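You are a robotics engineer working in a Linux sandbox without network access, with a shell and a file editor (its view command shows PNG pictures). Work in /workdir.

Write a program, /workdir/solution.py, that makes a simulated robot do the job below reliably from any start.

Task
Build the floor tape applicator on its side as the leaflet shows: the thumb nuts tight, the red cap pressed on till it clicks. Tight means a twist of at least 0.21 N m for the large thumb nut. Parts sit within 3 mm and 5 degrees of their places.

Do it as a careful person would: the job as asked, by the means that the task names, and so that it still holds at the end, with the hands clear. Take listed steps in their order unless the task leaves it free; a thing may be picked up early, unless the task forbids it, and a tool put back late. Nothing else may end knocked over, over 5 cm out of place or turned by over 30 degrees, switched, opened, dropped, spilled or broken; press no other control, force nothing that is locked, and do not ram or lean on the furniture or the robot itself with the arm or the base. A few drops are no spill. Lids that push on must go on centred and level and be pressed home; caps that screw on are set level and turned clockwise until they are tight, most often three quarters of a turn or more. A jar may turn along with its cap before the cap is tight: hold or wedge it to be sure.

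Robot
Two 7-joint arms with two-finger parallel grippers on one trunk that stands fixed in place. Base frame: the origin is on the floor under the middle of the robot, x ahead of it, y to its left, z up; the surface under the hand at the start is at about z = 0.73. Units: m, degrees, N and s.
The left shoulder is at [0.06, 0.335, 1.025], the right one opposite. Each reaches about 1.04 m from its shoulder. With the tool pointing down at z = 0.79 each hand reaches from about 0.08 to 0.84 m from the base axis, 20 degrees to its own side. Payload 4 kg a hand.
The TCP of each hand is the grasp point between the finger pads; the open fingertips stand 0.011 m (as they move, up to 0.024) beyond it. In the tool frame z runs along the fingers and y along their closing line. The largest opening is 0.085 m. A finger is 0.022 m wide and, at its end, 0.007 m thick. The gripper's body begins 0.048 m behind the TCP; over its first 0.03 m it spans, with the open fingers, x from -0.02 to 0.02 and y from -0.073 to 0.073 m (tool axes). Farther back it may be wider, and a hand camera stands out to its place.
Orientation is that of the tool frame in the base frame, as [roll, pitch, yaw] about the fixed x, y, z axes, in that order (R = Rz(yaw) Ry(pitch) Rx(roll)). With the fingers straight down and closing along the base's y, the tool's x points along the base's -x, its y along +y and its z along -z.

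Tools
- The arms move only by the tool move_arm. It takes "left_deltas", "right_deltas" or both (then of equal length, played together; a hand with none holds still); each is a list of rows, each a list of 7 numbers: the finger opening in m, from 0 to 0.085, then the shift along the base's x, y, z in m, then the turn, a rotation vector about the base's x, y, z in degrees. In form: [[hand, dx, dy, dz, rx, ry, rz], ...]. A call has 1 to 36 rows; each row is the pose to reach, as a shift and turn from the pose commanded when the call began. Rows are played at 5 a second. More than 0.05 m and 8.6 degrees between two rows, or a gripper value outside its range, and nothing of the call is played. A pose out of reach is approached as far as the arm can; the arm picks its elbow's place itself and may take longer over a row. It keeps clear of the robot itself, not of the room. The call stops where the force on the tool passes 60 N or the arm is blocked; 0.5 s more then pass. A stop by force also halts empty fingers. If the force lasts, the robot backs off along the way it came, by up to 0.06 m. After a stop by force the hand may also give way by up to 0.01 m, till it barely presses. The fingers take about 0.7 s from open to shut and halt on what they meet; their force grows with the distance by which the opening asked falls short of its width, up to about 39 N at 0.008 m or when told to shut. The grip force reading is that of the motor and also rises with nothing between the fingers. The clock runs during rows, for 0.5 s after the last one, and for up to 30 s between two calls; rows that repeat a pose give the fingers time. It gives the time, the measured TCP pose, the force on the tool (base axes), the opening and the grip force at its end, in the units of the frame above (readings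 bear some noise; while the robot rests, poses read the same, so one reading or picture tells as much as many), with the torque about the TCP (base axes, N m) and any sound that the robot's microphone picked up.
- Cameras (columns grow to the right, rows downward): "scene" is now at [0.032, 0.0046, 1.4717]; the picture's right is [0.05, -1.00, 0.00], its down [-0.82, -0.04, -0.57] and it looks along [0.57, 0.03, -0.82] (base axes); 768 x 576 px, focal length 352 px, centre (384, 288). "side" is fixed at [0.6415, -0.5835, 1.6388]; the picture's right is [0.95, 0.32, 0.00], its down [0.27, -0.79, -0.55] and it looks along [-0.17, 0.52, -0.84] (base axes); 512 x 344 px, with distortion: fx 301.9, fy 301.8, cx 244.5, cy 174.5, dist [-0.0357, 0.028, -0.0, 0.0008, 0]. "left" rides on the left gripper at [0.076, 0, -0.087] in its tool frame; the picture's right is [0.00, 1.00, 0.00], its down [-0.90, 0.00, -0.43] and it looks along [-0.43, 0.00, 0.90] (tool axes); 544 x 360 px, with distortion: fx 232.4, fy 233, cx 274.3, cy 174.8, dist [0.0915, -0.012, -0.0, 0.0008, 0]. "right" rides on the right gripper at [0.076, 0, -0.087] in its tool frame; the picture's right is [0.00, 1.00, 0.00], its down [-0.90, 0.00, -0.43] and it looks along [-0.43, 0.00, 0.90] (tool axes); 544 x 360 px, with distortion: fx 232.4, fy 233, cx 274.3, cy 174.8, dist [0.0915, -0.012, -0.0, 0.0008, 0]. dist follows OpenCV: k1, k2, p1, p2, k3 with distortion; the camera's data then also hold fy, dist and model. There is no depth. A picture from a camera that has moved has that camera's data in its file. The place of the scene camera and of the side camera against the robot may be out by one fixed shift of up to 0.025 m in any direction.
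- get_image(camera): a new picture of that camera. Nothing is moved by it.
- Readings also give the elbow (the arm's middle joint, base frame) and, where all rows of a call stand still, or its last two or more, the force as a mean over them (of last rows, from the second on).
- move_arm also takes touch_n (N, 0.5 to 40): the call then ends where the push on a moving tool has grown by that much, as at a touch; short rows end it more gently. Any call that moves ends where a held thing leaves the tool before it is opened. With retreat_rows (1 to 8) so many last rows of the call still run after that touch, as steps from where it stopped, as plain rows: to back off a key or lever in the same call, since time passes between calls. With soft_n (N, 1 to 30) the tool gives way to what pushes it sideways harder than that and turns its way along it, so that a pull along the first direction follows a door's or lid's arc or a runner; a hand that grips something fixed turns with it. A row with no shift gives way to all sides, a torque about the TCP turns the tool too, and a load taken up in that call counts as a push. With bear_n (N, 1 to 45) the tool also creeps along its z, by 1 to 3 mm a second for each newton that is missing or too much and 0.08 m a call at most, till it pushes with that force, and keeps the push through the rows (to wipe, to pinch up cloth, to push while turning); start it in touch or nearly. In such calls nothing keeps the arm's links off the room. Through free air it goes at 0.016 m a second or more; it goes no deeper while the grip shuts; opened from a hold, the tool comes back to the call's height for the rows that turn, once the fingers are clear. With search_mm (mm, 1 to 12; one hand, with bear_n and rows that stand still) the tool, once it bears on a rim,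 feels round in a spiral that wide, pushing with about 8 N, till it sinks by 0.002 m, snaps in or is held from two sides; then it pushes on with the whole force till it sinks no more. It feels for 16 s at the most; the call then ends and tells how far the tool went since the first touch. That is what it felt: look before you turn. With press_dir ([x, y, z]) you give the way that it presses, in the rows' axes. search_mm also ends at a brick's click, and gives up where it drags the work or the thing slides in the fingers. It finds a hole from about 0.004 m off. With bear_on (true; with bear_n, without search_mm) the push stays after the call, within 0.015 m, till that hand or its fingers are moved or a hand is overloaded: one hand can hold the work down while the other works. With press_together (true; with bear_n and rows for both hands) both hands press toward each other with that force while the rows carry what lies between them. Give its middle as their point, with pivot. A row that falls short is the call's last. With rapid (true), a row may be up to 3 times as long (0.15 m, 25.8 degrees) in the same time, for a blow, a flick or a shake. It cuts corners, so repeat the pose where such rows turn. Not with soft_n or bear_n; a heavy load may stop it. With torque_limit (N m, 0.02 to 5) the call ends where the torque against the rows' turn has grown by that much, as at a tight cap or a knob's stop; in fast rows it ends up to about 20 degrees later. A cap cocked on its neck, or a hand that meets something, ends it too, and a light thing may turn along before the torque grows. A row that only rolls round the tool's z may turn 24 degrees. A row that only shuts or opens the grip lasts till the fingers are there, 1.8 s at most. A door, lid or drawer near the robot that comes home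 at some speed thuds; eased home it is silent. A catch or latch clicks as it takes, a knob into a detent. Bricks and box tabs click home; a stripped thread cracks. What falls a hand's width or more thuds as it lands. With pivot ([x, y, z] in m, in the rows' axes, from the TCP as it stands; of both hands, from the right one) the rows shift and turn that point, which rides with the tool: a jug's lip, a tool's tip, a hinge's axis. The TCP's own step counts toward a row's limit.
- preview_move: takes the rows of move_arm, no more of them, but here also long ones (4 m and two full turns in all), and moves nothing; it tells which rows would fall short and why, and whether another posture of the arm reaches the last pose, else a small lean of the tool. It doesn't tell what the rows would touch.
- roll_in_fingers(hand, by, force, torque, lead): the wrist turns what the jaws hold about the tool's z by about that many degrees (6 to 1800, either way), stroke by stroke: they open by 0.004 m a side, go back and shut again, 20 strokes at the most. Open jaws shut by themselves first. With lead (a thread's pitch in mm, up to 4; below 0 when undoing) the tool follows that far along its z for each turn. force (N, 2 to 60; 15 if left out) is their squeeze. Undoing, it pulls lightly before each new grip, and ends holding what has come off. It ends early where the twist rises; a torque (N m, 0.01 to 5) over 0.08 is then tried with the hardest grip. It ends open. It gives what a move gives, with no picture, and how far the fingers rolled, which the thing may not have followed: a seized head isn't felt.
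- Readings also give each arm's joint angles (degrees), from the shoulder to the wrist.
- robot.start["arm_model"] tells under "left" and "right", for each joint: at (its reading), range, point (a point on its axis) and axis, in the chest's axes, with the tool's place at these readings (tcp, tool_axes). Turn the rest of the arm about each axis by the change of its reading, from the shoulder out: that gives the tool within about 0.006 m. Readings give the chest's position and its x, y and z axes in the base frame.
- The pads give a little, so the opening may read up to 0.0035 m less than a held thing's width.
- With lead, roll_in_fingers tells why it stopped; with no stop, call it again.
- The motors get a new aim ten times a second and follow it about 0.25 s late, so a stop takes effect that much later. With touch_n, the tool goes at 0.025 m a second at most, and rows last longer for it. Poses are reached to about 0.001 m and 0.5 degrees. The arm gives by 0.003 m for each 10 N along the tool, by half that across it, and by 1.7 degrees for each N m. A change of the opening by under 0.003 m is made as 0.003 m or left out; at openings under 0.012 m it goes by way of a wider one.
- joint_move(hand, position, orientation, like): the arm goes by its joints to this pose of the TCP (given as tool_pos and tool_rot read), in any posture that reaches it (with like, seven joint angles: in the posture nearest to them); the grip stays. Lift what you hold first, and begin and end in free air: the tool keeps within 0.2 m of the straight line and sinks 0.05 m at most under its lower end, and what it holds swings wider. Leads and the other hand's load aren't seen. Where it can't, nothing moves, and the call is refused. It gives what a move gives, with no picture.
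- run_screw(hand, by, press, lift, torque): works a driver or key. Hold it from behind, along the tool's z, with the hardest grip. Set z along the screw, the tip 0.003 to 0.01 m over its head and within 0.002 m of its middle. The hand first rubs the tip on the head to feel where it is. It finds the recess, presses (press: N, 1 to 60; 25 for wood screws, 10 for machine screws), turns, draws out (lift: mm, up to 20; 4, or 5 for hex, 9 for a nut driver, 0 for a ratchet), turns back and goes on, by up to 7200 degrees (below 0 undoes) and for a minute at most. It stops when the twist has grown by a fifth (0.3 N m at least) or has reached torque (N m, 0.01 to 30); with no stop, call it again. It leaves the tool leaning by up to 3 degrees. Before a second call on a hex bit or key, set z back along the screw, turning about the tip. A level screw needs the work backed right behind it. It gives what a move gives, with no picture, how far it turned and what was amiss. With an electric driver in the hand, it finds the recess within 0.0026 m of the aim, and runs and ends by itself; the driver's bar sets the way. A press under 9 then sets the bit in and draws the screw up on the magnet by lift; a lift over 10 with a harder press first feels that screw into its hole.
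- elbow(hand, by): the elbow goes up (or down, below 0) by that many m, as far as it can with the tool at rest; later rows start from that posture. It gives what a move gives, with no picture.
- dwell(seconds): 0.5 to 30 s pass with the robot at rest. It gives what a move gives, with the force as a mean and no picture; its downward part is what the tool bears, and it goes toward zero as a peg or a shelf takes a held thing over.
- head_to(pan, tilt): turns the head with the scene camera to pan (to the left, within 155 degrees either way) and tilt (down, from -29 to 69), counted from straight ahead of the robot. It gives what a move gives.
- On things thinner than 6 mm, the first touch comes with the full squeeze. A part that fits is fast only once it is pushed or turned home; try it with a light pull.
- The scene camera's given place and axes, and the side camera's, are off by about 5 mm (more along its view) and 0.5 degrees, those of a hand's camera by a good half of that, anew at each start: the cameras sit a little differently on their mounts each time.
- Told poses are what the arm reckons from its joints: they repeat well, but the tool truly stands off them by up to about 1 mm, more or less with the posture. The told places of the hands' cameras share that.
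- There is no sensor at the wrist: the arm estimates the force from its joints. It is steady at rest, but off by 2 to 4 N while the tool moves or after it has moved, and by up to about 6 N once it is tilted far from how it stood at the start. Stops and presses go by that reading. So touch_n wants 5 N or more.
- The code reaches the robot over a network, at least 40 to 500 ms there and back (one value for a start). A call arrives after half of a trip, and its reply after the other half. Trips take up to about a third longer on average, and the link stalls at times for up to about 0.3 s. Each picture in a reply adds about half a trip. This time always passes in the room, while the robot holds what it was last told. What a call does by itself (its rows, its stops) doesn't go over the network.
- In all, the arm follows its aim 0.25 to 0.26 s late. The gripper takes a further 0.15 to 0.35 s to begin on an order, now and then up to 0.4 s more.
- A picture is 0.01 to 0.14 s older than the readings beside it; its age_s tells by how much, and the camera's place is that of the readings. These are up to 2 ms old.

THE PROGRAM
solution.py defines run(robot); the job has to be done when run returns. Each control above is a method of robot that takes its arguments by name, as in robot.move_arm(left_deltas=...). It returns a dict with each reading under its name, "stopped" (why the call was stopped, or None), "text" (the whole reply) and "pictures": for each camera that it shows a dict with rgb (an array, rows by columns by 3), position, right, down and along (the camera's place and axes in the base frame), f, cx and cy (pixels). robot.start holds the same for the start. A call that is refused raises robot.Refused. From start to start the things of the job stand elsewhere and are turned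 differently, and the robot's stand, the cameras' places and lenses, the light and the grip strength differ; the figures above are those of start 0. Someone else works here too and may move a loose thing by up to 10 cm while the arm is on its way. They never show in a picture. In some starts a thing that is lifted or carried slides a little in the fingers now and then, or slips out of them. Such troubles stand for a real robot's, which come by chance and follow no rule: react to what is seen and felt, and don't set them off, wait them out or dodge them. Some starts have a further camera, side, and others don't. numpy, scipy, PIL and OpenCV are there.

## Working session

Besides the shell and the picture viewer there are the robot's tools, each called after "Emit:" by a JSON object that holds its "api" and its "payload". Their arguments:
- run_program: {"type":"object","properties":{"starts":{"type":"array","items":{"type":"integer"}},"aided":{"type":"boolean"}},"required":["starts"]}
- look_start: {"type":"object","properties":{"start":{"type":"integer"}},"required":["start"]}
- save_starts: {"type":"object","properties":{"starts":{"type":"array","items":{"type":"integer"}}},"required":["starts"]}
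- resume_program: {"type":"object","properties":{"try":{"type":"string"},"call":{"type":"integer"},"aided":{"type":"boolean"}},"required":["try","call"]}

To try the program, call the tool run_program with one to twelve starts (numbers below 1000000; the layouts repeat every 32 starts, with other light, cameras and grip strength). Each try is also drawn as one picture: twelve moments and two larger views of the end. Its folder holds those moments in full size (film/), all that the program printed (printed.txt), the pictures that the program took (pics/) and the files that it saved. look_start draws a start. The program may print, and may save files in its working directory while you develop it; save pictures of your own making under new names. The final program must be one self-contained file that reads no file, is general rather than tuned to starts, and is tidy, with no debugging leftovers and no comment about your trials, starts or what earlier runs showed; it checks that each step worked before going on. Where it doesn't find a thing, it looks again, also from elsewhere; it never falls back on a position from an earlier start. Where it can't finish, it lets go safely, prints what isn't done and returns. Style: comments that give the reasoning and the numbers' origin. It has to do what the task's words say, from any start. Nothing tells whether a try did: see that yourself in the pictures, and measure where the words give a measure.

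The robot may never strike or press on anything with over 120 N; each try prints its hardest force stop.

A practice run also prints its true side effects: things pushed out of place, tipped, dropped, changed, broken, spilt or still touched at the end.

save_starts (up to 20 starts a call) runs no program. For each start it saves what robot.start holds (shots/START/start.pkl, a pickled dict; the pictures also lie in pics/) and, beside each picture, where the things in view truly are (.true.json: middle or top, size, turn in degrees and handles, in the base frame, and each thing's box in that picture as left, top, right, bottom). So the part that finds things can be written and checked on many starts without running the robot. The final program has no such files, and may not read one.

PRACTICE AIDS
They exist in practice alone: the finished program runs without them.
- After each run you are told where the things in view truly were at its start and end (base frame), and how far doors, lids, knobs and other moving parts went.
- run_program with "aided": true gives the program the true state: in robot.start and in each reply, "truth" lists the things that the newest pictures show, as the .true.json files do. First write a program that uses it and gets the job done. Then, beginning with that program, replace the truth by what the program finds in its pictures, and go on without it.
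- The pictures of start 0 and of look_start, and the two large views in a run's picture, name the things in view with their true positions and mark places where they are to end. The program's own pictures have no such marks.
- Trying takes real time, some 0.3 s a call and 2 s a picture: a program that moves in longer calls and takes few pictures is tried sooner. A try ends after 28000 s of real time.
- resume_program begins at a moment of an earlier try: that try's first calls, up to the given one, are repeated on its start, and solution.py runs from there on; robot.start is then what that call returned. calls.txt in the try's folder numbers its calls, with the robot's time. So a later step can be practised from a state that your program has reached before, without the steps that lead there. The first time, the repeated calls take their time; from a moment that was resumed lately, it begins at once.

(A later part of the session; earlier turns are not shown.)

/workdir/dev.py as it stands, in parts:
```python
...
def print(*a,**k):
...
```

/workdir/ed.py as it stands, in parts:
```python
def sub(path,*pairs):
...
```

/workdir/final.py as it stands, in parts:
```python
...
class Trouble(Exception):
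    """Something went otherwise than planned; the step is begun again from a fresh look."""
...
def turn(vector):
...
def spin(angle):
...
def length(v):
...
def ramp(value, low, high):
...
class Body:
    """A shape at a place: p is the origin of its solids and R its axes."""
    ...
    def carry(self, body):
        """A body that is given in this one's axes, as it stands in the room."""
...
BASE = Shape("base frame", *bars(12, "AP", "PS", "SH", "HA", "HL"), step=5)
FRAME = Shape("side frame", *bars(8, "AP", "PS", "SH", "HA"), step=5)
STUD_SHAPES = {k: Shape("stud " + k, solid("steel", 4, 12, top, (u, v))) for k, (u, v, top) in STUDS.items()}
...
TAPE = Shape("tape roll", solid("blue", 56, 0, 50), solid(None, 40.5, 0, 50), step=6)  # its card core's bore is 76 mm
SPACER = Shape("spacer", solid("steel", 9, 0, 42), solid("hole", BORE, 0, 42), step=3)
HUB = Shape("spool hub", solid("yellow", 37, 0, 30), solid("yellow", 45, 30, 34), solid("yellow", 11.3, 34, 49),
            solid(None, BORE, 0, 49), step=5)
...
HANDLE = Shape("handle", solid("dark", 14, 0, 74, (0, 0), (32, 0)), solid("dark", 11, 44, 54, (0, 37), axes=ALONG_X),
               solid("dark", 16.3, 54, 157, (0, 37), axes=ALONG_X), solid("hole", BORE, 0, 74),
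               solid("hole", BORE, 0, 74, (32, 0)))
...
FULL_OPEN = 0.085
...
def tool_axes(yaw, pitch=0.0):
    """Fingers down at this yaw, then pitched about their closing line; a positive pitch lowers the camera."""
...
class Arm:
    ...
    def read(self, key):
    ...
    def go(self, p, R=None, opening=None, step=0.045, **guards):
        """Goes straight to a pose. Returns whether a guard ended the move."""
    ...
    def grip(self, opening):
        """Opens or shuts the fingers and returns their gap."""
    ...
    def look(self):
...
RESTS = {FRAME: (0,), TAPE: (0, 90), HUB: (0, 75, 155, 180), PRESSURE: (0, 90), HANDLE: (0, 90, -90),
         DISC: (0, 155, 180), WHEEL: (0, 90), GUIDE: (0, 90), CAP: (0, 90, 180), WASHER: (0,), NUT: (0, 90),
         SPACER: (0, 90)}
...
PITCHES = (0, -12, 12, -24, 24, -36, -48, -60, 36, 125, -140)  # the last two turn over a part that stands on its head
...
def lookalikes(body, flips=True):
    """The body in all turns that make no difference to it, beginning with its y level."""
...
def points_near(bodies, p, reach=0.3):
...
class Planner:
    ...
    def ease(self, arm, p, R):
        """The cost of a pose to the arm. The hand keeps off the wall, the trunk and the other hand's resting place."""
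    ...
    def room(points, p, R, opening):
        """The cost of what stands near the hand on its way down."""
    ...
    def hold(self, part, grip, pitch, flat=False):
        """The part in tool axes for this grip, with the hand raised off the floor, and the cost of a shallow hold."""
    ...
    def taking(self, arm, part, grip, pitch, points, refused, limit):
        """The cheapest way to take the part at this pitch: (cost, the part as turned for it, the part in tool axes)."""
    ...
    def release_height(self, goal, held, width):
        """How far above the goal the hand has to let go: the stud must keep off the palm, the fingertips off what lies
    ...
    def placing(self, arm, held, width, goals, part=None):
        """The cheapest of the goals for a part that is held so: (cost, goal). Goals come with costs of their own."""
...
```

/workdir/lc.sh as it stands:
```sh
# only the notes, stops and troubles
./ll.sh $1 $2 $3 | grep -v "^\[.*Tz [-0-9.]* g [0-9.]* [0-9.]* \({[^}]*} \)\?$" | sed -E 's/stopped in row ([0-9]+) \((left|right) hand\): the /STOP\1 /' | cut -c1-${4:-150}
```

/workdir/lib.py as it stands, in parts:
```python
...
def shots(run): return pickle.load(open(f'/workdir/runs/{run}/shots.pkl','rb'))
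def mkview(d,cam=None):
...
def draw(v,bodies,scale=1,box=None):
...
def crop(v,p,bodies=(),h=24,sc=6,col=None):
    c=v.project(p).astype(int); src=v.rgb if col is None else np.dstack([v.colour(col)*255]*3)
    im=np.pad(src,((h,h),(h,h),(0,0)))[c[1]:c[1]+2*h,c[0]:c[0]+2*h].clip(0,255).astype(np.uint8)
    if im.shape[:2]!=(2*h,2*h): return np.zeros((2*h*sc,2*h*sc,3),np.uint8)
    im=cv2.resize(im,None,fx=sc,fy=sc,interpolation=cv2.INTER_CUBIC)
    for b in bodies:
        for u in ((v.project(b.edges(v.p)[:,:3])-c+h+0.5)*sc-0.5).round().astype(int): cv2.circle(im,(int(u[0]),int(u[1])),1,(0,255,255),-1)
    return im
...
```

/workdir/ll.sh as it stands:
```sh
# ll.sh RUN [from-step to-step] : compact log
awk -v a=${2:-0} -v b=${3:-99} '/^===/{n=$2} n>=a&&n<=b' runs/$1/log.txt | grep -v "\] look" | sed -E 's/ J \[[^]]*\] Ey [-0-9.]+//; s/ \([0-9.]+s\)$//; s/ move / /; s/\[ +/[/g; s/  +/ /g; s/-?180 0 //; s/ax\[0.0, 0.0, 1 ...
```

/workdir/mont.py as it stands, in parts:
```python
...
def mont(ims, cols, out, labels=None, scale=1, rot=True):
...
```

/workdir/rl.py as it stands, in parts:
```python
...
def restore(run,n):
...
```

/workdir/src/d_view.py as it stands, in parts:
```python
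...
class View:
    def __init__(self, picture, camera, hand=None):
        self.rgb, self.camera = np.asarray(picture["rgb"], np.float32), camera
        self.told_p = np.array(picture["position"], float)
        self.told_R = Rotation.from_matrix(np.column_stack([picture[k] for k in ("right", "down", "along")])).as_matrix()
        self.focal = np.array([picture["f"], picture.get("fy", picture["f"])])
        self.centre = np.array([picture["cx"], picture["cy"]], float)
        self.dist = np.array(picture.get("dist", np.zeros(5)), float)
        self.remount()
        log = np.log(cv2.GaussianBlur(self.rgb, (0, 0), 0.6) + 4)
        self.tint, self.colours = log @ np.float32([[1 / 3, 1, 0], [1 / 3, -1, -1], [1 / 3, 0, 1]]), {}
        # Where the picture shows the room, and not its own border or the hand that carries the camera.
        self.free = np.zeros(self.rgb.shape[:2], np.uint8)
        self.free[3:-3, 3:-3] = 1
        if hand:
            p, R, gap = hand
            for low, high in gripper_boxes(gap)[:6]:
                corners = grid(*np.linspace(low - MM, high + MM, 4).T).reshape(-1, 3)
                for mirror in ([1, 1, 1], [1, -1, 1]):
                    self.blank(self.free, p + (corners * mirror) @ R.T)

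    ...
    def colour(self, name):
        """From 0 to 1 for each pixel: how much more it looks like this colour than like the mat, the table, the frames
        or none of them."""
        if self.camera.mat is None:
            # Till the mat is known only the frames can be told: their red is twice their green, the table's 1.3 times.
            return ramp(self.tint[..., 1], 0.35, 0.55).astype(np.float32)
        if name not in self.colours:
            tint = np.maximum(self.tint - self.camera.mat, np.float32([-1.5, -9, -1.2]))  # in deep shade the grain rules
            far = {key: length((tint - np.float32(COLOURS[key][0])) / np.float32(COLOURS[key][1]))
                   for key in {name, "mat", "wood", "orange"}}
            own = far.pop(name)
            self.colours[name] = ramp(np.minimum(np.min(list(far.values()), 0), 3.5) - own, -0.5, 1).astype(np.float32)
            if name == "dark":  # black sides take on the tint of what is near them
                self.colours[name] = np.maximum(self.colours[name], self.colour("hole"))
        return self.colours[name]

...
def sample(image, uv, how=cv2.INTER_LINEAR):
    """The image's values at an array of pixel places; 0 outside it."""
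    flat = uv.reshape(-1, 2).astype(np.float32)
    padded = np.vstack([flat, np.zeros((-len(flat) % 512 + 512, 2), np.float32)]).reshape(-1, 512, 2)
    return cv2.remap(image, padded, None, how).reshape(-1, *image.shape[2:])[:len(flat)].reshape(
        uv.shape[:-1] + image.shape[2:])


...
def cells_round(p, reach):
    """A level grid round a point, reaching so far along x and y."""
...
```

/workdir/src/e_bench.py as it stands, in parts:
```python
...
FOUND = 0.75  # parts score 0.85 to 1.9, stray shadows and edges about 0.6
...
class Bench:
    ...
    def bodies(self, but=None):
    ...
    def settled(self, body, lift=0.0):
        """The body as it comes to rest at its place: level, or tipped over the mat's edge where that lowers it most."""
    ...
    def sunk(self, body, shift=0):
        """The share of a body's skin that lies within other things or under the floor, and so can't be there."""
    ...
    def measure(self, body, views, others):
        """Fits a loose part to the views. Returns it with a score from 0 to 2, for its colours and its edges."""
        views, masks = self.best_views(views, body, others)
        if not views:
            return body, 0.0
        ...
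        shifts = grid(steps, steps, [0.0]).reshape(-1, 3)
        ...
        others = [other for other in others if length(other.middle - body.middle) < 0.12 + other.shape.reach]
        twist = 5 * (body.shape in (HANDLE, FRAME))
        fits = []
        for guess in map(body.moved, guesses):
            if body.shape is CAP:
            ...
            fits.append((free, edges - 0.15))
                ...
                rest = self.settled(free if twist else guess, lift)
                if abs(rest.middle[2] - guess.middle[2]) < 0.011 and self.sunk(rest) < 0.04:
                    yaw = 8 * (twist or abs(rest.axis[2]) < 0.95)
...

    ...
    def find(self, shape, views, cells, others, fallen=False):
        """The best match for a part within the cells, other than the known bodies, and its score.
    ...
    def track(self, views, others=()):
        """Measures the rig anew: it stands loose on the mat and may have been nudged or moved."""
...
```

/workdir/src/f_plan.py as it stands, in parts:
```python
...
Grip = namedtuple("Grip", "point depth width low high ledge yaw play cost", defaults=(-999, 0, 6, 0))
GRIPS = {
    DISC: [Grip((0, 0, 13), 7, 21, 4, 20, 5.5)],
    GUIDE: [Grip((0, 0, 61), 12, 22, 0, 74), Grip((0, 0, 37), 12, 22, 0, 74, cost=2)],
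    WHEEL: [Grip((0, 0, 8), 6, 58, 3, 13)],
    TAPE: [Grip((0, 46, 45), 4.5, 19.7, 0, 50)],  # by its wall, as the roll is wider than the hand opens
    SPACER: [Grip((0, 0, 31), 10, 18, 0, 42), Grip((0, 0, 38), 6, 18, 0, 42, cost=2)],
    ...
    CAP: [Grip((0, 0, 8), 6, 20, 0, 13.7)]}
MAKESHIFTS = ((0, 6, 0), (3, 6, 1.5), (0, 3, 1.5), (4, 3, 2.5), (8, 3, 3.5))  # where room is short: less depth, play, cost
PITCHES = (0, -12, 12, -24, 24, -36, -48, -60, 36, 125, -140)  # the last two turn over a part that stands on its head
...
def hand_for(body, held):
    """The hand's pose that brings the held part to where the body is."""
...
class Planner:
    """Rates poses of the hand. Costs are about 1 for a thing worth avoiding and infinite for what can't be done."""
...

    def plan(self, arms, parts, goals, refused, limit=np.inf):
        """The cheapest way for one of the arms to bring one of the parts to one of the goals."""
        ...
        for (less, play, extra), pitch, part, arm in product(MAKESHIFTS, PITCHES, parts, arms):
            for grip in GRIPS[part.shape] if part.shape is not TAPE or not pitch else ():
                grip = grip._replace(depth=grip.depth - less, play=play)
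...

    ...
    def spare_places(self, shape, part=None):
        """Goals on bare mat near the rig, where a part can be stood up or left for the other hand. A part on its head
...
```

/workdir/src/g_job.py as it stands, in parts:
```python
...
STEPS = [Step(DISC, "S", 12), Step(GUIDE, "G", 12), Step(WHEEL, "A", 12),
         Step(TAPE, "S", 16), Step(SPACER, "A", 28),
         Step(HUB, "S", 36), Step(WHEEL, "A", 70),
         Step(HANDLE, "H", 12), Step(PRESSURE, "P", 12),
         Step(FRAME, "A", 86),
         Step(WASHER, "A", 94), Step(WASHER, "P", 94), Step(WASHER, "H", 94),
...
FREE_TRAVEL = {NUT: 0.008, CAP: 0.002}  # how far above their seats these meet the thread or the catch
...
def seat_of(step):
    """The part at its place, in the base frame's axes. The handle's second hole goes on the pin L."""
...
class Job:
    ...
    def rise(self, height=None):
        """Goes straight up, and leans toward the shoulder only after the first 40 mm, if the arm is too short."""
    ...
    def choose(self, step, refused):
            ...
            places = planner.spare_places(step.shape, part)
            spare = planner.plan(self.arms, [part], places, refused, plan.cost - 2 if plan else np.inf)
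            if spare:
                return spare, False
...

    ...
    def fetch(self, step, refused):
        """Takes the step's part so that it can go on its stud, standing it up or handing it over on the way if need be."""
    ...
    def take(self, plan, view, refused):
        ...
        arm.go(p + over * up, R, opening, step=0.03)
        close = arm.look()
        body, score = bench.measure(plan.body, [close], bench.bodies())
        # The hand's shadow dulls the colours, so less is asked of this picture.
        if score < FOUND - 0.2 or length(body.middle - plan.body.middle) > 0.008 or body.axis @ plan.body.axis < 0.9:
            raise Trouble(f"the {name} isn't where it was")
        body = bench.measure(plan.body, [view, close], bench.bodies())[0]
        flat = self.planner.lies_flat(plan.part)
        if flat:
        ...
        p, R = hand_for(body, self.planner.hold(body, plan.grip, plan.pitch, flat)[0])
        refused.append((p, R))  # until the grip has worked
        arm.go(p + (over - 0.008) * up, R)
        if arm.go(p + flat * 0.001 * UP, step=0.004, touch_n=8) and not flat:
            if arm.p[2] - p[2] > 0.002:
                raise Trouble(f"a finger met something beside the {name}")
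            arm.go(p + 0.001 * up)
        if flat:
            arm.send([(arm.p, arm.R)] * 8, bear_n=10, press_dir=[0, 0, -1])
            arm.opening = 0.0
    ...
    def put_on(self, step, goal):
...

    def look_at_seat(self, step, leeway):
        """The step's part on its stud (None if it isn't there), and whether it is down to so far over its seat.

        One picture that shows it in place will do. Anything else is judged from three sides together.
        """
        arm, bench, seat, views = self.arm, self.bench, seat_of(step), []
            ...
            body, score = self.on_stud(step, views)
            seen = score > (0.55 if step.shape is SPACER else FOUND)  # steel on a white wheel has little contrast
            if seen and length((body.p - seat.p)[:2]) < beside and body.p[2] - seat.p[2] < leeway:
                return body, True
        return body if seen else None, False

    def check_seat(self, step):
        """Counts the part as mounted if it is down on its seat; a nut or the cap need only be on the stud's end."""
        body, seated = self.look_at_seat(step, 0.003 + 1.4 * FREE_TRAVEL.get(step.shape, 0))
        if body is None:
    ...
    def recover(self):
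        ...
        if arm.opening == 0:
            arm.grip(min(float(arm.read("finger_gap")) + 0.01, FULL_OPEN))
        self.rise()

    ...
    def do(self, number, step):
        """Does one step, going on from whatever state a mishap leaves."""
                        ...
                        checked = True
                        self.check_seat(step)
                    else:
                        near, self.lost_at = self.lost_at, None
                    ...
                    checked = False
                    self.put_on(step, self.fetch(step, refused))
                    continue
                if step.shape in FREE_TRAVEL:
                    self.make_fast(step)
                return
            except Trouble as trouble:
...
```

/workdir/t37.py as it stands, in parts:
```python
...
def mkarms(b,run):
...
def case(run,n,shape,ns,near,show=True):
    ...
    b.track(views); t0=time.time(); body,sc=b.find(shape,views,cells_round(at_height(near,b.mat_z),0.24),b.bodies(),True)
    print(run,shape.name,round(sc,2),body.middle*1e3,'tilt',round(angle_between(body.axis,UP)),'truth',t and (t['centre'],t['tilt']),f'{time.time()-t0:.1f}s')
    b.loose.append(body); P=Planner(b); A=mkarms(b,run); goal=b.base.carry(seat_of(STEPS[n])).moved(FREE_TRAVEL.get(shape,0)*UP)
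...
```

View /workdir/runs/026_start11/film.png

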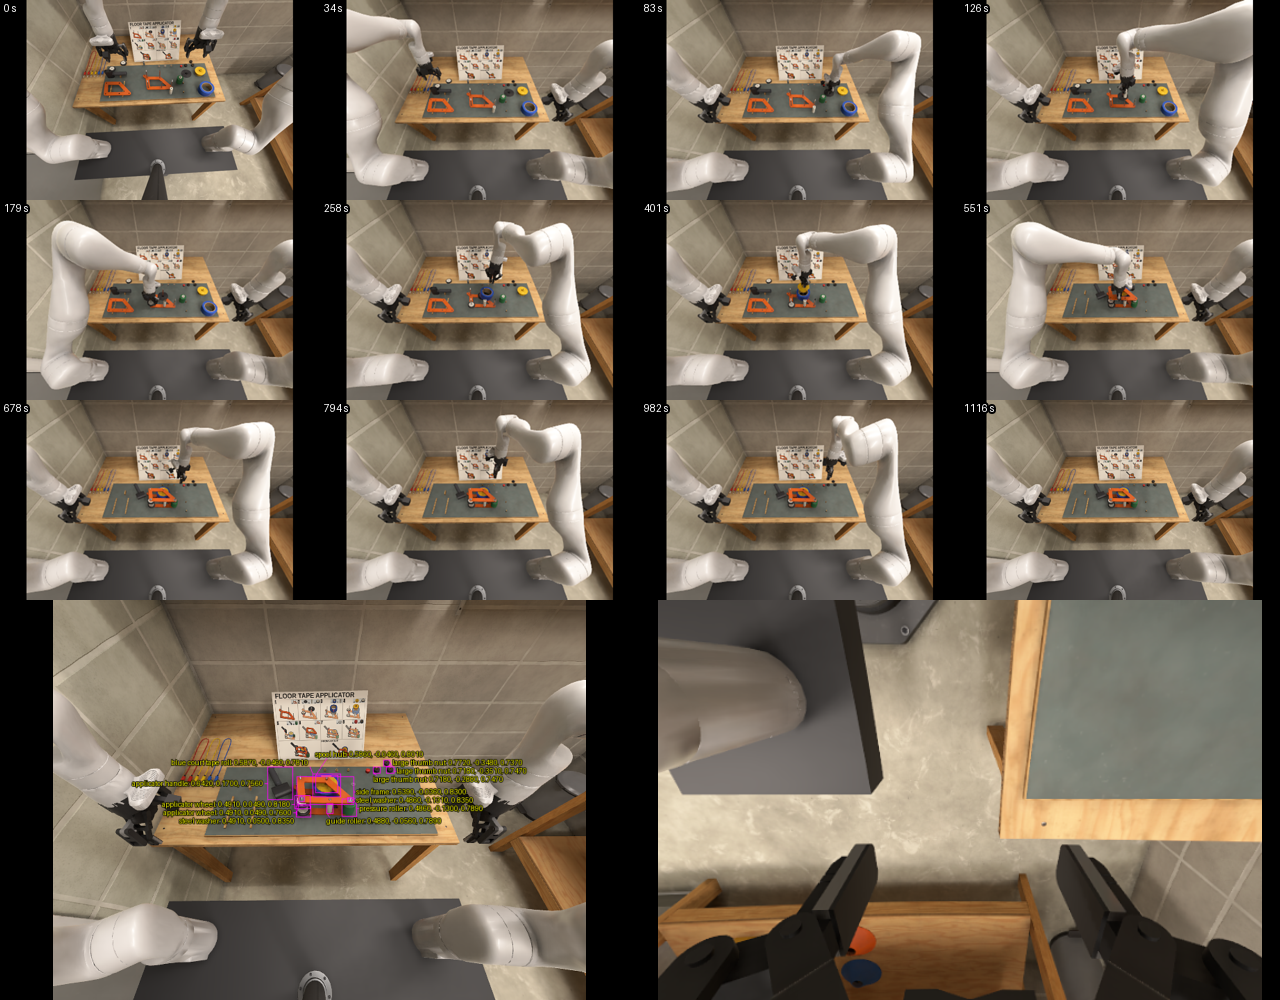

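```bash
cd /workdir && ./ll.sh 026_start11 7 7 | tail -14; ./ll.sh 026_start11 12 12 | head -42; ./lc.sh 026_start11 3 3
```

```text
[260] t465.4 l [624.1 357.9 810.1] [-180 -1 90] F [0. 0.6 0.1] Tz 0.06 g 27.9 44.2 
[261] t467.0 l [624.1 358.2 822. ] [-180 -1 90] F [0.9 -0.4 -1.8] Tz -0.03 g 27.9 43.9 
 # take held [25. 0. 72.9] ax[-0.0, -0.0, -1.0]
[262] t469.2 l [623.8 358.6 949.4] [-180 -1 90] F [0. 0.6 -0.7] Tz 0.08 g 27.9 43.6 
[263] t472.4 l [619.6 264.7 949.3] [15] F [0.2 1.6 -1.9] Tz 0.08 g 27.9 43.8 
[264] t475.4 l [613.2 160.5 948.8] [-68] F [-0.1 0.9 -1.6] Tz 0.09 g 27.9 43.2 
[265] t478.4 l [609.3 75.9 948.4] [-135] F [0.4 0.6 -0.4] Tz 0.08 g 40.5 0.1 
!!! DROP handle
[266] t480.2 l [609.2 76. 948.6] [-135] F [0.4 0.6 -0.3] Tz 0.08 g 0.0 31.1 
!!! handle on H: dev drop
[267] t481.9 l [609.2 76.1 948.6] [-135] F [0.5 0.5 -0.3] Tz 0.08 g 9.9 0.0 
 # track [490.7 48.4 740.6] -89.95 q0.82 
 # on_stud 0.82
 # look_at_seat (True, array([-0.7, -0.6, 0.1]), 'err [-5.6 -6.9 -25.3] T51 y45.0')
=== 12 washer H call 357 t636.1
 # choose washer [718.2 -45.4 749.8]  right pitch -12 d4 p6 cost 1.05 direct True err [0.2 -0.4 0.8] T0 y-90.0
[358] t640.3 r [714.7 -48.3 901. ] [-180 -12 30] F [-0.6 -0.5 -1. ] Tz -0.06 g 51.6 0.0 
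 # choose washer [718.3 -45.4 749.8]  right pitch -12 d4 p6 cost 1.02 direct True err [0.3 -0.4 0.8] T0 y-90.0
[360] t643.6 r [714.9 -47.3 901.3] [-180 -12 30] F [0. -0.7 -0.1] Tz -0.04 g 33.6 0.0 
[361] t645.6 r [715. -47.7 788.1] [-180 -12 30] F [-1.2 0.2 -0.6] Tz -0.07 g 33.3 0.1 
[363] t647.1 r [714.6 -47.4 780.6] [-180 -12 30] F [1.5 -0.1 -0.2] Tz 0.04 g 33.6 0.1 
[364] t648.5 r [714.5 -47.4 768.8] [-180 -12 30] F [-1.1 0.9 0.4] Tz -0.03 g 33.6 0.0 {'touch_n': 8} 
[365] t650.1 r [714.6 -47.4 769.3] [-180 -12 30] F [-1.1 1.1 0.6] Tz -0.03 g 20.4 43.7 
[366] t651.8 r [714.8 -47.4 781.4] [-180 -12 30] F [0.7 1.2 -2.1] Tz -0.08 g 20.4 43.6 
 # take held [-0.2 -0. 21.3] ax[0.208, -0.0, -0.978]
[367] t654.0 r [714.4 -47.2 902.4] [-180 -12 30] F [0.7 0.5 -1.1] Tz -0.17 g 20.4 43.9 
[368] t656.1 r [587.7 57.5 901.5] [-180 -12 15] F [0.7 1.4 -1. ] Tz -0.03 g 20.4 44.0 
 # measure_held slid[-1. 0. 1.] q1.72 [-0.8 0.4 21.3] ax[0.209, -0.0, -0.978] err [0.3 -0. 0.9] T0 y-96.0
!!! washer on H: the base frame can't be made out
[370] t661.0 r [635.5 -176.2 900.7] [-180 -12 90] F [-0.9 0.1 0.1] Tz -0.05 g 20.4 44.0 
[371] t663.0 r [635.8 -176.1 790.7] [-180 -12 90] F [-0.5 1.3 1.4] Tz 0.03 g 20.4 43.7 
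 # measure_held slid[-1. 1. 1.] q1.01 [-1.9 0.8 21.2] ax[0.209, -0.001, -0.978] err [-0.1 -1.3 0.6] T0 y-21.0
[373] t665.2 r [634.9 -174.8 771.6] [-180 -12 90] F [0.9 0.6 -0.7] Tz 0.14 g 20.4 43.4 {'touch_n': 10} 
[374] t667.1 r [635.3 -175.1 768.5] [-180 -12 90] F [0. 0.6 -0.3] Tz 0.14 g 20.4 43.6 {'touch_n': 6} 
[375] t668.7 r [635.2 -175.1 768.5] [-180 -12 90] F [0.1 0.6 -0.2] Tz 0.14 g 29.1 0.0 
[376] t670.9 r [635.1 -175. 902.2] [-180 -12 90] F [0.5 0.3 -1.2] Tz -0.1 g 29.1 0.1 
 # choose washer [635.5 -172.2 741.8]  right pitch -48 d4 p6 cost 2.68 direct True err [-0.5 -0.2 -29.2] T0 y-21.0
[377] t673.9 r [639. -182.8 901.9] [-180 -48 104] F [-0.8 2. 0.8] Tz 0.06 g 51.3 0.0 
 # choose washer [635.9 -172.2 749.8]  right pitch 0 d4 p6 cost 0.93 direct True err [-0.1 -1.2 8.8] T0 y-24.0
[379] t678.0 r [636.3 -172.2 900.7] [105] F [0. 1.3 -0.5] Tz -0.08 g 51.3 0.1 
[380] t679.5 r [636.2 -172. 900.5] [105] F [-0.1 1.4 -0.5] Tz -0.09 g 33.3 0.1 
[381] t681.5 r [636.2 -172. 786.3] [105] F [0.1 1.2 0.2] Tz 0.07 g 33.3 0.0 
!!! washer on H: the washer isn't where it was
[383] t684.2 r [636.1 -171.6 900.3] [105] F [-1. 1.7 -1. ] Tz -0.04 g 33.3 0.1 
[384] t686.0 r [606.7 -131.3 951.3] [126] F [0.9 1.2 0.2] Tz -0.03 g 84.9 0.1 
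[386] t689.1 r [648.7 -145.2 950.6] [66] F [0.4 0.8 -0.4] Tz 0.08 g 84.9 0.1 
[387] t691.5 r [684.5 -159.4 950.6] [15] F [-0.5 2.1 -0.4] Tz -0.02 g 84.9 0.2 
[389] t694.5 r [656.4 -191.6 951.2] [-44] F [0.8 1.1 -0.3] Tz -0.07 g 84.9 0.0 
[390] t697.0 r [632. -221.7 951.1] [-94] F [0.5 1.6 -0.4] Tz 0.08 g 84.9 0.1 
 # add_found ('washer', ('washer [635.9 -171.3 741.8] ', 'err [-0.1 -0.3 0.8] T0 y-24.0'))
 # choose washer [635.9 -171.3 741.8]  right pitch -48 d4 p6 cost 2.95 direct True err [-0.1 -0.3 0.8] T0 y-24.0
[392] t702.8 r [634.7 -208.1 933.5] [-168 11 -27] F [-0.1 1. 0.5] Tz 0.13 g 51.9 0.0 
[393] t706.0 r [636.9 -193.7 915.6] [-150 -16 40] F [0.8 1.1 1.2] Tz 0.21 g 51.9 0.0 
[394] t709.1 r [638.8 -181.3 899.6] [180 -48 105] F [0. 1. 0.1] Tz 0.07 g 51.9 0.0 
 # choose washer [636.3 -172. 749.8]  right pitch 0 d4 p6 cost 0.93 direct True err [0.3 -1. 8.8] T0 y-24.0
[396] t713.0 r [636.9 -172.2 899.7] [105] F [0.3 1.6 -1.3] Tz 0.05 g 51.9 0.1 
=== 3 tape roll S call 111 t182.7
 # choose tape roll [450. -400.8 764.3] ax[-0.0, 0.01, 1.0] right pitch 0 d4.5 p6 cost 0.73 direct True err [-1. -1.8 -0.7] T0 y52.0
 # choose tape roll [451.1 -399.6 765.8] ax[0.0, -0.0, 1.0] right pitch 0 d4.5 p6 cost 0.53 direct True err [0.1 -0.6 0.8] T0 y52.0
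 # take held [-0.8 -46. 63.9] ax[-0.002, 0.0, -1.0]
!!! DROP tape roll
!!! tape roll on S: dev drop
 # track [490.6 49.1 740.6] -90.25 q0.87 
 # on_stud 0.25
 # track [490.4 49.2 740.4] -90.23 q0.86 
 # on_stud 0.19
 # track [490.3 49.1 740.3] -90.28 q0.90 
 # on_stud 0.19
 # look_at_seat None
!!! tape roll on S: the tape roll isn't on its stud
 # track [490.3 49.3 740.5] -90.26 q0.77 
 # add_found ('tape roll', ('tape roll [608.7 -62.4 780.1] ax[0.14, -0.1, 0.98]', 'err [-0.3 -0.4 0.1] T10 y35.0'))
 # choose tape roll [608.7 -62.4 780.1] ax[0.14, -0.1, 0.98] right pitch 0 d4.5 p6 cost 0.76 direct True err [-0.3 -0.4 0.1] T10 y35.0
 # choose tape roll [608.7 -62.4 779.9] ax[0.15, -0.1, 0.98] right pitch 0 d4.5 p6 cost 0.67 direct True err [-0.3 -0.4 -0.1] T10 y35.0
 # take held [0. -46. 64.9] ax[-0.0, 0.0, -1.0]
[149] t256.5 r [589.1 -104.6 932.7] [-180 10 -34] F [-1.1 1.8 -0.1] Tz 0.15 g 0.0 34.1 STOP5 held thing left the tool; the comma 
!!! tape roll on S: the right arm was stopped: STOP5 held thing left the tool; the commanded pose is now the measured one
 # track [491.6 48.3 740.8] -90.32 q0.87 
 # on_stud 0.28
 # track [491.3 48.6 740.6] -90.31 q0.89 
 # on_stud 0.34
 # track [491.3 48.6 740.5] -90.34 q0.90 
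 # on_stud 0.26
 # look_at_seat None
!!! tape roll on S: the tape roll isn't on its stud
 # track [491.2 48.8 740.5] -90.24 q0.73 
 # add_found ('tape roll', ('tape roll [588.1 -75.6 780.5] ax[0.05, -0.15, 0.99]', 'err [0.1 -0.6 -0.5] T9 y21.0'))
 # choose tape roll [588.1 -75.6 780.5] ax[0.05, -0.15, 0.99] right pitch 0 d4.5 p6 cost 0.84 direct True err [0.1 -0.6 -0.5] T9 y21.0
 # choose tape roll [587.7 -75.2 780.6] ax[0.06, -0.14, 0.99] right pitch 0 d4.5 p6 cost 0.89 direct True err [-0.3 -0.2 -0.4] T9 y21.0
 # take held [0. -46. 64.9] ax[0.0, 0.0, -1.0]
 # measure_held slid[-0. 0. 0.] q1.80 [-0.8 -46.1 65.2] ax[-0.008, -0.004, -1.0] err [-0.6 -0.6 -0. ] T1 y179.0
 # track [491.5 48.8 740.6] -90.24 q0.85 
 # measure_held slid[-0. -0. -0.] q1.79 [-0.8 -46.3 65.1] ax[-0.004, 0.001, -1.0] err [0. -0.4 -0.3] T0 y179.0
 # track [491.3 48.6 740.6] -90.82 q0.84 
 # track [491.5 48.5 740.5] -90.37 q0.81 
 # on_stud 1.79
 # look_at_seat (True, array([0.4, 0.9, -0.8]), 'err [-0.2 -0.5 -0.2] T0 y179.0')
```

```bash
cd /workdir && cat t27.py t29.py rl.py; grep -n "look" runs/026_start11/log.txt | awk -F'[][]' '$2>262 && $2<385 {printf "%s ", $2}'
```

```text
from rl import *
import sys
# held/seat crops: run, shot numbers
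def notes(d,k): return [x[k] for x in d.get('notes',[]) if k in x]
SH={s.name:s for s in (BASE,*RESTS,*STUD_SHAPES.values())}
ims=[];lab=[]
for spec in sys.argv[2:]:
    run,ns=spec.split(':'); D={d['n']:d for d in shots(run)}
    for n in map(int,ns.split(',')):
        d=D[n]; v=mkview(d); H=[Body(SH[t[0]],t[1],t[2]) for t in notes(d,'held')]
        if not H: H=[Body(SH[t[0]],t[1],t[2]) for o in notes(d,'others') for t in o]
        h=int(sys.argv[1]); ims.append(crop(v,H[0].middle if H else d['hand'][0]+0.02*d['hand'][1][:,2],H[:1],h,max(1,160//h))); lab.append(n)
mont(ims,4,'v/a.png',lab)
from rl import *
import sys
# crops round a point: H run:n@x,y,z ...
ims=[];lab=[]
h=int(sys.argv[1])
for spec in sys.argv[2:]:
    run,r=spec.split(':'); D={d['n']:d for d in shots(run)}
    for item in r.split('/'):
        n,*at=item.split('@'); d=D[int(n)]; v=mkview(d)
        p=np.array(eval(at[0]))*MM if at else d['hand'][0]+0.02*d['hand'][1][:,2]
        ims.append(crop(v,p,[],h,max(1,160//h))); lab.append(n)
mont(ims,4,'v/a.png',lab)
from lib import *
def restore(run,n):
    S=pickle.load(open(f'runs/{run}/state.pkl','rb')); st=[s for s in S.values() if s['n']==n][0]
    SH={s.name:s for s in (BASE,*RESTS)}; un=lambda t: Body(SH[t[0]],t[1],t[2])
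    b=Bench(un(st['base'])); b.mat_z=st['mat_z']; b.mounted=[un(t) for t in st['mounted']]; b.loose=[un(t) for t in st['loose']]
    b.mat,b.table=st['geo'][:2]; b.bare=[s['geo'][2] for s in S.values() if s['geo'][2] is not None][0]
    b.leaflet=[Body(Shape("leaflet", solid("white", 1, 0, LEAFLET_HEIGHT, (0, -h*1e3), (0, h*1e3)), step=10),p,R) for h,p,R in st['leaf']]
    cams={}
    for h,c in zip(('left','right'),st['cams']): cams[h]=Camera(); cams[h].mount,cams[h].mat=c[:2]
    D={d['n']:d for d in shots(run)}
    return b,(lambda k:(mkview(D[k],cams[D[k]['cam']]))),D
def tb(d,name): return [tbody(t) for t in d['truth'] if name in t['name']]
268 271 274 281 283 290 293 295 302 304 311 314 316 324 326 331 334 336 339 346 348 354 357 359 362 369 372 378 382 
```

```bash
cd /workdir && cat > t41.py <<'E'
from rl import *
SH={s.name:s for s in (BASE,*RESTS,*STUD_SHAPES.values())}
D={d['n']:d for d in shots('026_start11')}
ims=[]
for n in (268,369):
    d=D[n]; v=mkview(d); H=[Body(SH[t[0]],t[1],t[2]) for x in d.get('notes',[]) if 'held' in x for t in [x['held']]]
    ims.append(draw(v,H[:1],1))
for n in (378,382): ims.append(draw(mkview(D[n]),[],1))
mont(ims,2,'v/a.png',[268,369,378,382])
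E
python3 t41.py
```

```text
(no output)
```

View /workdir/v/a.png

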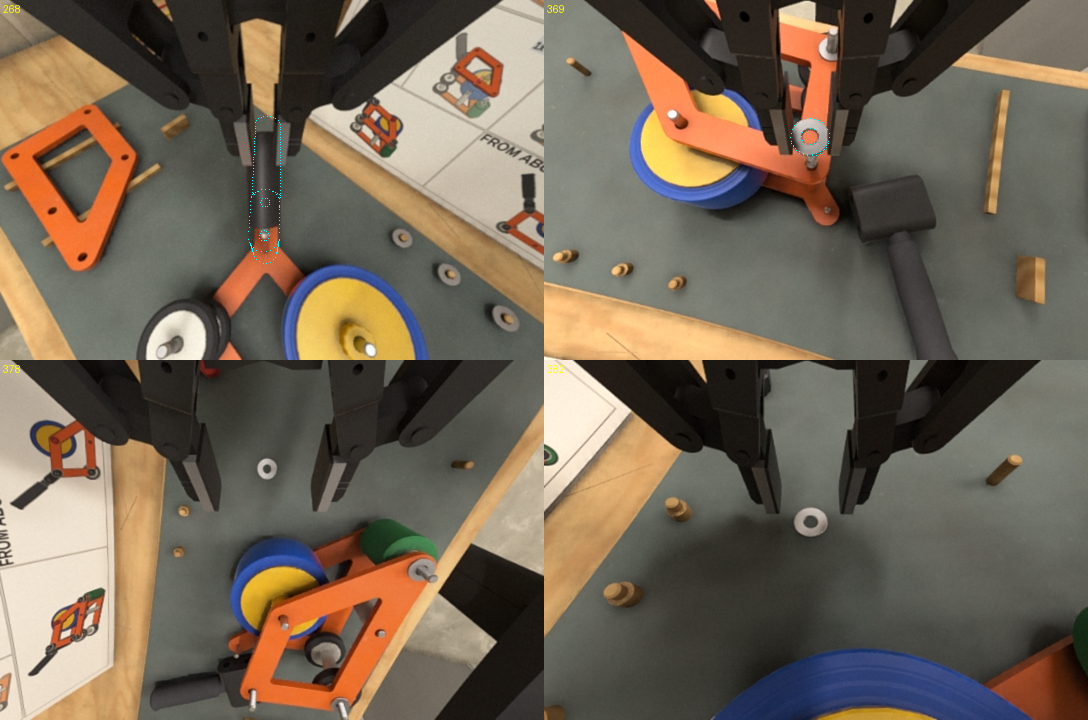

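```bash
cd /workdir && cat > x.py <<'E'
from ed import *
sub('d_view.py',
'''        """From 0 to 1 for each pixel: how much more it looks like this colour than like the mat, the table, the frames
        or none of them."""''','''        """A grey image: how much more each pixel looks like this colour than like the mat, the table, the frames or
        none of them."""''',
'''            return ramp(self.tint[..., 1], 0.35, 0.55).astype(np.float32)''','''            return np.uint8(255 * ramp(self.tint[..., 1], 0.35, 0.55))''',
'''ramp(np.minimum(np.min(list(far.values()), 0), 3.5) - own, -0.5, 1).astype(np.float32)''','''np.uint8(255 * ramp(np.minimum(np.min(list(far.values()), 0), 3.5) - own, -0.5, 1))''',
'''        self.free[3:-3, 3:-3] = 1''','''        self.free[3:-3, 3:-3] = 255''',
'''    """The image's values at an array of pixel places; 0 outside it."""''','''    """The image's values at an array of pixel places, with bytes counted from 0 to 1; 0 outside it."""''',
'''    return cv2.remap(image, padded, None, how).reshape(-1, *image.shape[2:])[:len(flat)].reshape(
        uv.shape[:-1] + image.shape[2:])''','''    values = cv2.remap(image, padded, None, how).reshape(-1, *image.shape[2:])[:len(flat)]
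    return values.reshape(uv.shape[:-1] + image.shape[2:]) / np.float32(255 if image.dtype == np.uint8 else 1)''')
sub('e_bench.py',
'''                if abs(rest.middle[2] - guess.middle[2]) < 0.011 and self.sunk(rest) < 0.04:''',
'''                if abs(rest.middle[2] - guess.middle[2]) < leap and self.sunk(rest) < 0.04:''',
'''        twist = 5 * (body.shape in (HANDLE, FRAME))
''','''        twist = 5 * (body.shape in (HANDLE, FRAME))
        leap = 0.011 if len(views) > 1 else 0.004  # one picture can't tell the mat from the table or a support
''')
sub('f_plan.py',
'''MAKESHIFTS = (''','''# Grips that serve only to stand a toppled part up: the handle from end to end of its block, the hub round its drum.
RIGHTING_GRIPS = {HANDLE: [Grip((16, 0, 66), 7, 60, 54, 74, 55, yaw, cost=1) for yaw in (90, 270)],
                  HUB: [Grip((0, 0, 14), 8, 74, 0, 30, cost=1)]}
MAKESHIFTS = (''',
'''    def plan(self, arms, parts, goals, refused, limit=np.inf):''','''    def plan(self, arms, parts, goals, refused, limit=np.inf, more_grips=()):''',
'''            for grip in GRIPS[part.shape] if part.shape is not TAPE or not pitch else ():''',
'''            for grip in (*GRIPS[part.shape], *more_grips) if part.shape is not TAPE or not pitch else ():''')
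sub('g_job.py',
'''refused, plan.cost - 2 if plan else np.inf)
''','''refused, plan.cost - 2 if plan else np.inf,
                                 RIGHTING_GRIPS.get(step.shape, ()))
''',
'''        close = arm.look()
        body, score = bench.measure(plan.body, [close], bench.bodies())
        # The hand's shadow dulls the colours, so less is asked of this picture.
        if score < FOUND - 0.2 or length(body.middle - plan.body.middle) > 0.008 or body.axis @ plan.body.axis < 0.9:
            raise Trouble(f"the {name} isn't where it was")
        body = bench.measure(plan.body, [view, close], bench.bodies())[0]
''','''        refused.append((p, R))  # until the grip has worked
        close = arm.look()
        for views in ([close], [view, close]):
            body, score = bench.measure(plan.body, views, bench.bodies())
            # The hand's shadow dulls the colours, so less is asked of this picture.
            if score < FOUND - 0.2 or length(body.middle - plan.body.middle) > 0.007 or body.axis @ plan.body.axis < 0.9:
                raise Trouble(f"the {name} isn't where it was")
''',
'''        refused.append((p, R))  # until the grip has worked
        arm.go(p + (over - 0.008)''','''        arm.go(p + (over - 0.008)''',
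'''    def look_at_seat(self, step, leeway):''','''    def look_at_seat(self, step, leeway, expected=True):''',
'''        One picture that shows it in place will do. Anything else is judged from three sides together.
        """''','''        One picture that clearly shows it where it is expected will do. All else is judged from more sides together.
        """''',
'''            seen = score > (0.55 if step.shape is SPACER else FOUND)  # steel on a white wheel has little contrast
            if seen and length((body.p - seat.p)[:2]) < beside and body.p[2] - seat.p[2] < leeway:
                return body, True''','''            score += 0.25 * (step.shape is SPACER)  # steel on a white wheel has little contrast
            sure = score > FOUND if len(views) == 3 else expected and score > FOUND + 0.2
            if sure and length((body.p - seat.p)[:2]) < beside and body.p[2] - seat.p[2] < leeway:
                return body, True''',
'''        return body if seen else None, False''','''        return body if score > FOUND else None, False''',
'''    def check_seat(self, step):''','''    def check_seat(self, step, expected):''',
'''0.003 + 1.4 * FREE_TRAVEL.get(step.shape, 0))''','''0.003 + 1.4 * FREE_TRAVEL.get(step.shape, 0), expected)''',
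'''                        self.check_seat(step)
''','''                        self.check_seat(step, expected=False)  # it may have fallen onto its stud
''',
'''                    self.put_on(step, self.fetch(step, refused))
                    continue
''','''                    self.put_on(step, self.fetch(step, refused))
                    self.rise()
                    checked = True
                    self.check_seat(step, expected=True)
''',
'''            arm.grip(min(float(arm.read("finger_gap")) + 0.01, FULL_OPEN))
        self.rise()''','''            arm.grip(min(float(arm.read("finger_gap")) + 0.01, FULL_OPEN))
        self.rise()''')
E
python3 x.py && ./build.sh && grep -n "sample(" src/*.py | grep -v "def sample" | cut -c1-170; sed -i 's/v.colour(col)\*255/v.colour(col)/' lib.py
cat > t42.py <<'E'
from t37 import *
run='026_start11'
b,V,D=restore(run,12)
try: print(b.track([V(369)]))
except Trouble as e: print(e)
b.mounted=[m for m in b.mounted if m.shape is not HANDLE]; print(b.track([V(369)]))
# lying handle
b,V,D=restore(run,7); b.loose=[x for x in b.loose if x.shape is not HANDLE]
views=[V(k) for k in (283,302,304,290)]
print([t for t in D[369]['truth'] if 'handle' in t['name']])
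b,V,D=restore(run,12); b.mounted=[m for m in b.mounted if m.shape is not HANDLE]
views=[V(k) for k in (369,378,385,388,391)]
body,sc=b.find(HANDLE,views,cells_round(np.array([.64,.17,b.mat_z]),0.24),b.bodies(),True); print(sc,body.middle*1e3,body.R)
b,V,D=restore(run,7); b.loose=[x for x in b.loose if x.shape is not HANDLE]+[body]
P=Planner(b); A=mkarms(b,run)
t0=time.time(); pl=P.plan(A,[body],P.spare_places(HANDLE,body),[],more_grips=RIGHTING_GRIPS[HANDLE]); print(pl and (round(pl.cost,2),pl.arm.name,pl.pitch,pl.grip,hand_for(pl.body,pl.held),hand_for(pl.goal,pl.held),pl.goal.R),f'{time.time()-t0:.1f}s')
for tilt in (75,155,180):
  for yaw in (0,90,180,270):
    b,V,D=restore(run,5); b.loose=[x for x in b.loose if x.shape is not HUB]
    body=b.settled(Body(HUB,[.6,-.3,.78],spin(yaw)@turn([tilt,0,0]))); b.loose.append(body); P=Planner(b)
    t0=time.time(); pl=P.plan(A,[body],[(0,b.base.carry(seat_of(STEPS[5])))],[]) or P.plan(A,[body],P.spare_places(HUB,body),[],more_grips=RIGHTING_GRIPS[HUB]); print(tilt,yaw,pl and (round(pl.cost,2),pl.arm.name,pl.pitch,pl.grip.width,pl.goal.axis),f'{time.time()-t0:.1f}s')
E
OMP_NUM_THREADS=1 python3 t42.py
```

```text
src/d_view.py:127:    shown = sample(view.free, uv[:, None] + np.array([-1.5, 1.5])[:, None] * normal[:, None], cv2.INTER_NEAREST).all(1)
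src/d_view.py:133:    slope = 4 * ndimage.gaussian_filter1d(sample(view.rgb, across, cv2.INTER_CUBIC), 2.5, axis=1, order=1)  # grey levels a pixel
src/d_view.py:139:            own = sample(view.colour(s.colour), across[rows[:, 10] == i])
src/d_view.py:199:        seen = sample(view.unexplained(others, sought), uv, cv2.INTER_NEAREST) / length(cells - view.p) ** 3
src/d_view.py:200:        total, weight = total + seen * sample(view.colour(colour), uv), weight + seen
src/d_view.py:261:        weights = weights * sample(mask, uv, cv2.INTER_NEAREST) / (view.pixel_size(body.middle) / MM) ** 2
src/d_view.py:262:        sums[key] = sums.get(key, 0) + np.array([(weights * sample(image, uv)).sum(1), weights.sum(1)])
src/d_view.py:291:        if abs(facing) > 0.25 and sample(view.free, outer, cv2.INTER_NEAREST).all():
src/d_view.py:292:            darker = (sample(view.tint, outer) - sample(view.tint, inner))[:, 0].mean()
src/e_bench.py:67:            sample(view.tint, view.project(ground))[sample(view.unexplained(self.rig()), view.project(ground)) > 0]
src/e_bench.py:142:            shown = sample(view.free, view.project(body.point(body.shape.rims[:, :3])), cv2.INTER_NEAREST).mean()
src/e_bench.py:151:        return max([0.0] + [sample(mask, view.project(points), cv2.INTER_NEAREST).mean()
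the base frame can't be made out
0.8354430379746836
[{'name': 'applicator handle', 'centre': [0.642, 0.17, 0.756], 'size': [0.171, 0.034, 0.074], 'yaw': 27.0, 'tilt': 90, 'foot_top_z': [0.737, 0.774]}]
1.0395035803333696 [641.75 169.99 754.55] [[ 0.89  0.01 -0.46]
 [ 0.46 -0.01  0.89]
 [ 0.   -1.   -0.01]]
None 0.1s
75 0 (np.float64(0.91), 'right', -12, 22.6, array([0., 0., 1.])) 0.1s
75 90 (np.float64(2.79), 'right', -60, 22.6, array([0., 0., 1.])) 0.2s
75 180 (np.float64(2.59), 'right', -60, 22.6, array([0., 0., 1.])) 0.5s
75 270 (np.float64(4.23), 'right', -60, 22.6, array([0., 0., 1.])) 0.4s
155 0 None 1.0s
155 90 None 1.2s
155 180 None 1.1s
155 270 None 1.4s
180 0 None 1.8s
180 90 None 1.8s
180 180 None 1.8s
180 270 None 1.9s
```

```bash
cd /workdir && cat > t43.py <<'E'
from t37 import *
run='026_start11'
b,V,D=restore(run,7)
R=np.array([[.89,0,-.456],[.456,0,.89],[0,-1,0]]); R=Rotation.from_matrix(R).as_matrix()
body=b.settled(Body(HANDLE,np.array([.642,.17,.7545])-R@HANDLE.middle,R))
b.loose=[x for x in b.loose if x.shape is not HANDLE]+[body]
P=Planner(b); A=mkarms(b,run); print(len(P.spare_places(HANDLE,body)),HANDLE.reach)
pts=points_near(b.bodies(but=body),body.middle)
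for g in RIGHTING_GRIPS[HANDLE]:
  for pitch in PITCHES:
    R=body.R@tool_axes(g.yaw,pitch)
    if R[2,2]>-0.3: continue
    held,c=P.hold(body,g,pitch); p=hand_for(body,held)[0]
    print('handle',g.yaw,pitch,round(c,2),[round(P.ease(a,p,R),2) for a in A],P.room(pts,p,R,0.072),(held.p*1e3).round())
b,V,D=restore(run,5); b.loose=[x for x in b.loose if x.shape is not HUB]
body=b.settled(Body(HUB,[.6,-.3,.78],turn([180,0,0]))); b.loose.append(body); P=Planner(b); G=P.spare_places(HUB,body)
pts=points_near(b.bodies(but=body),body.middle); print(len(G),[g.axis for _,g in G[:3]])
for pitch in (125,-140):
    g=RIGHTING_GRIPS[HUB][0]
    t,bd,held=P.taking(A[1],body,g,pitch,pts,[],np.inf); print('hub',pitch,t,held and P.placing(A[1],held,0.074,G,body))
    if held:
        for own,pl in G[1:4]:
            for goal in lookalikes(pl,False):
                p,R=hand_for(goal,held)
                if R[2,2]<-0.3 and abs(R[2,1])<0.3: print('   ',R[2].round(2),P.ease(A[1],p,R),P.release_height(goal,held,0.074))
E
OMP_NUM_THREADS=1 python3 t43.py
```

```text
0 0.09449595598103303
handle 90 24 0.0 [inf, inf] 0.5759413321430058 [27. 16. 72.]
handle 90 36 0.0 [inf, inf] 0.0 [39. 16. 66.]
handle 90 125 inf [0.0, inf] inf [ 242.   16. -157.]
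handle 270 -24 inf [np.float64(1.16), inf] inf [  8. -16.  88.]
handle 270 -36 inf [np.float64(1.06), inf] inf [-31. -16.  73.]
handle 270 -48 0.0 [np.float64(0.45), inf] 1.4501020514328389 [-50. -16.  57.]
handle 270 -60 0.0 [0.0, inf] 0.0 [-59. -16.  46.]
handle 270 -140 inf [inf, inf] 0.30094707815375665 [-230.  -16. -262.]
0 []
hub 125 1.4145081243117505 (inf, None)
hub -140 7.395570986446986e-32 (inf, None)
```

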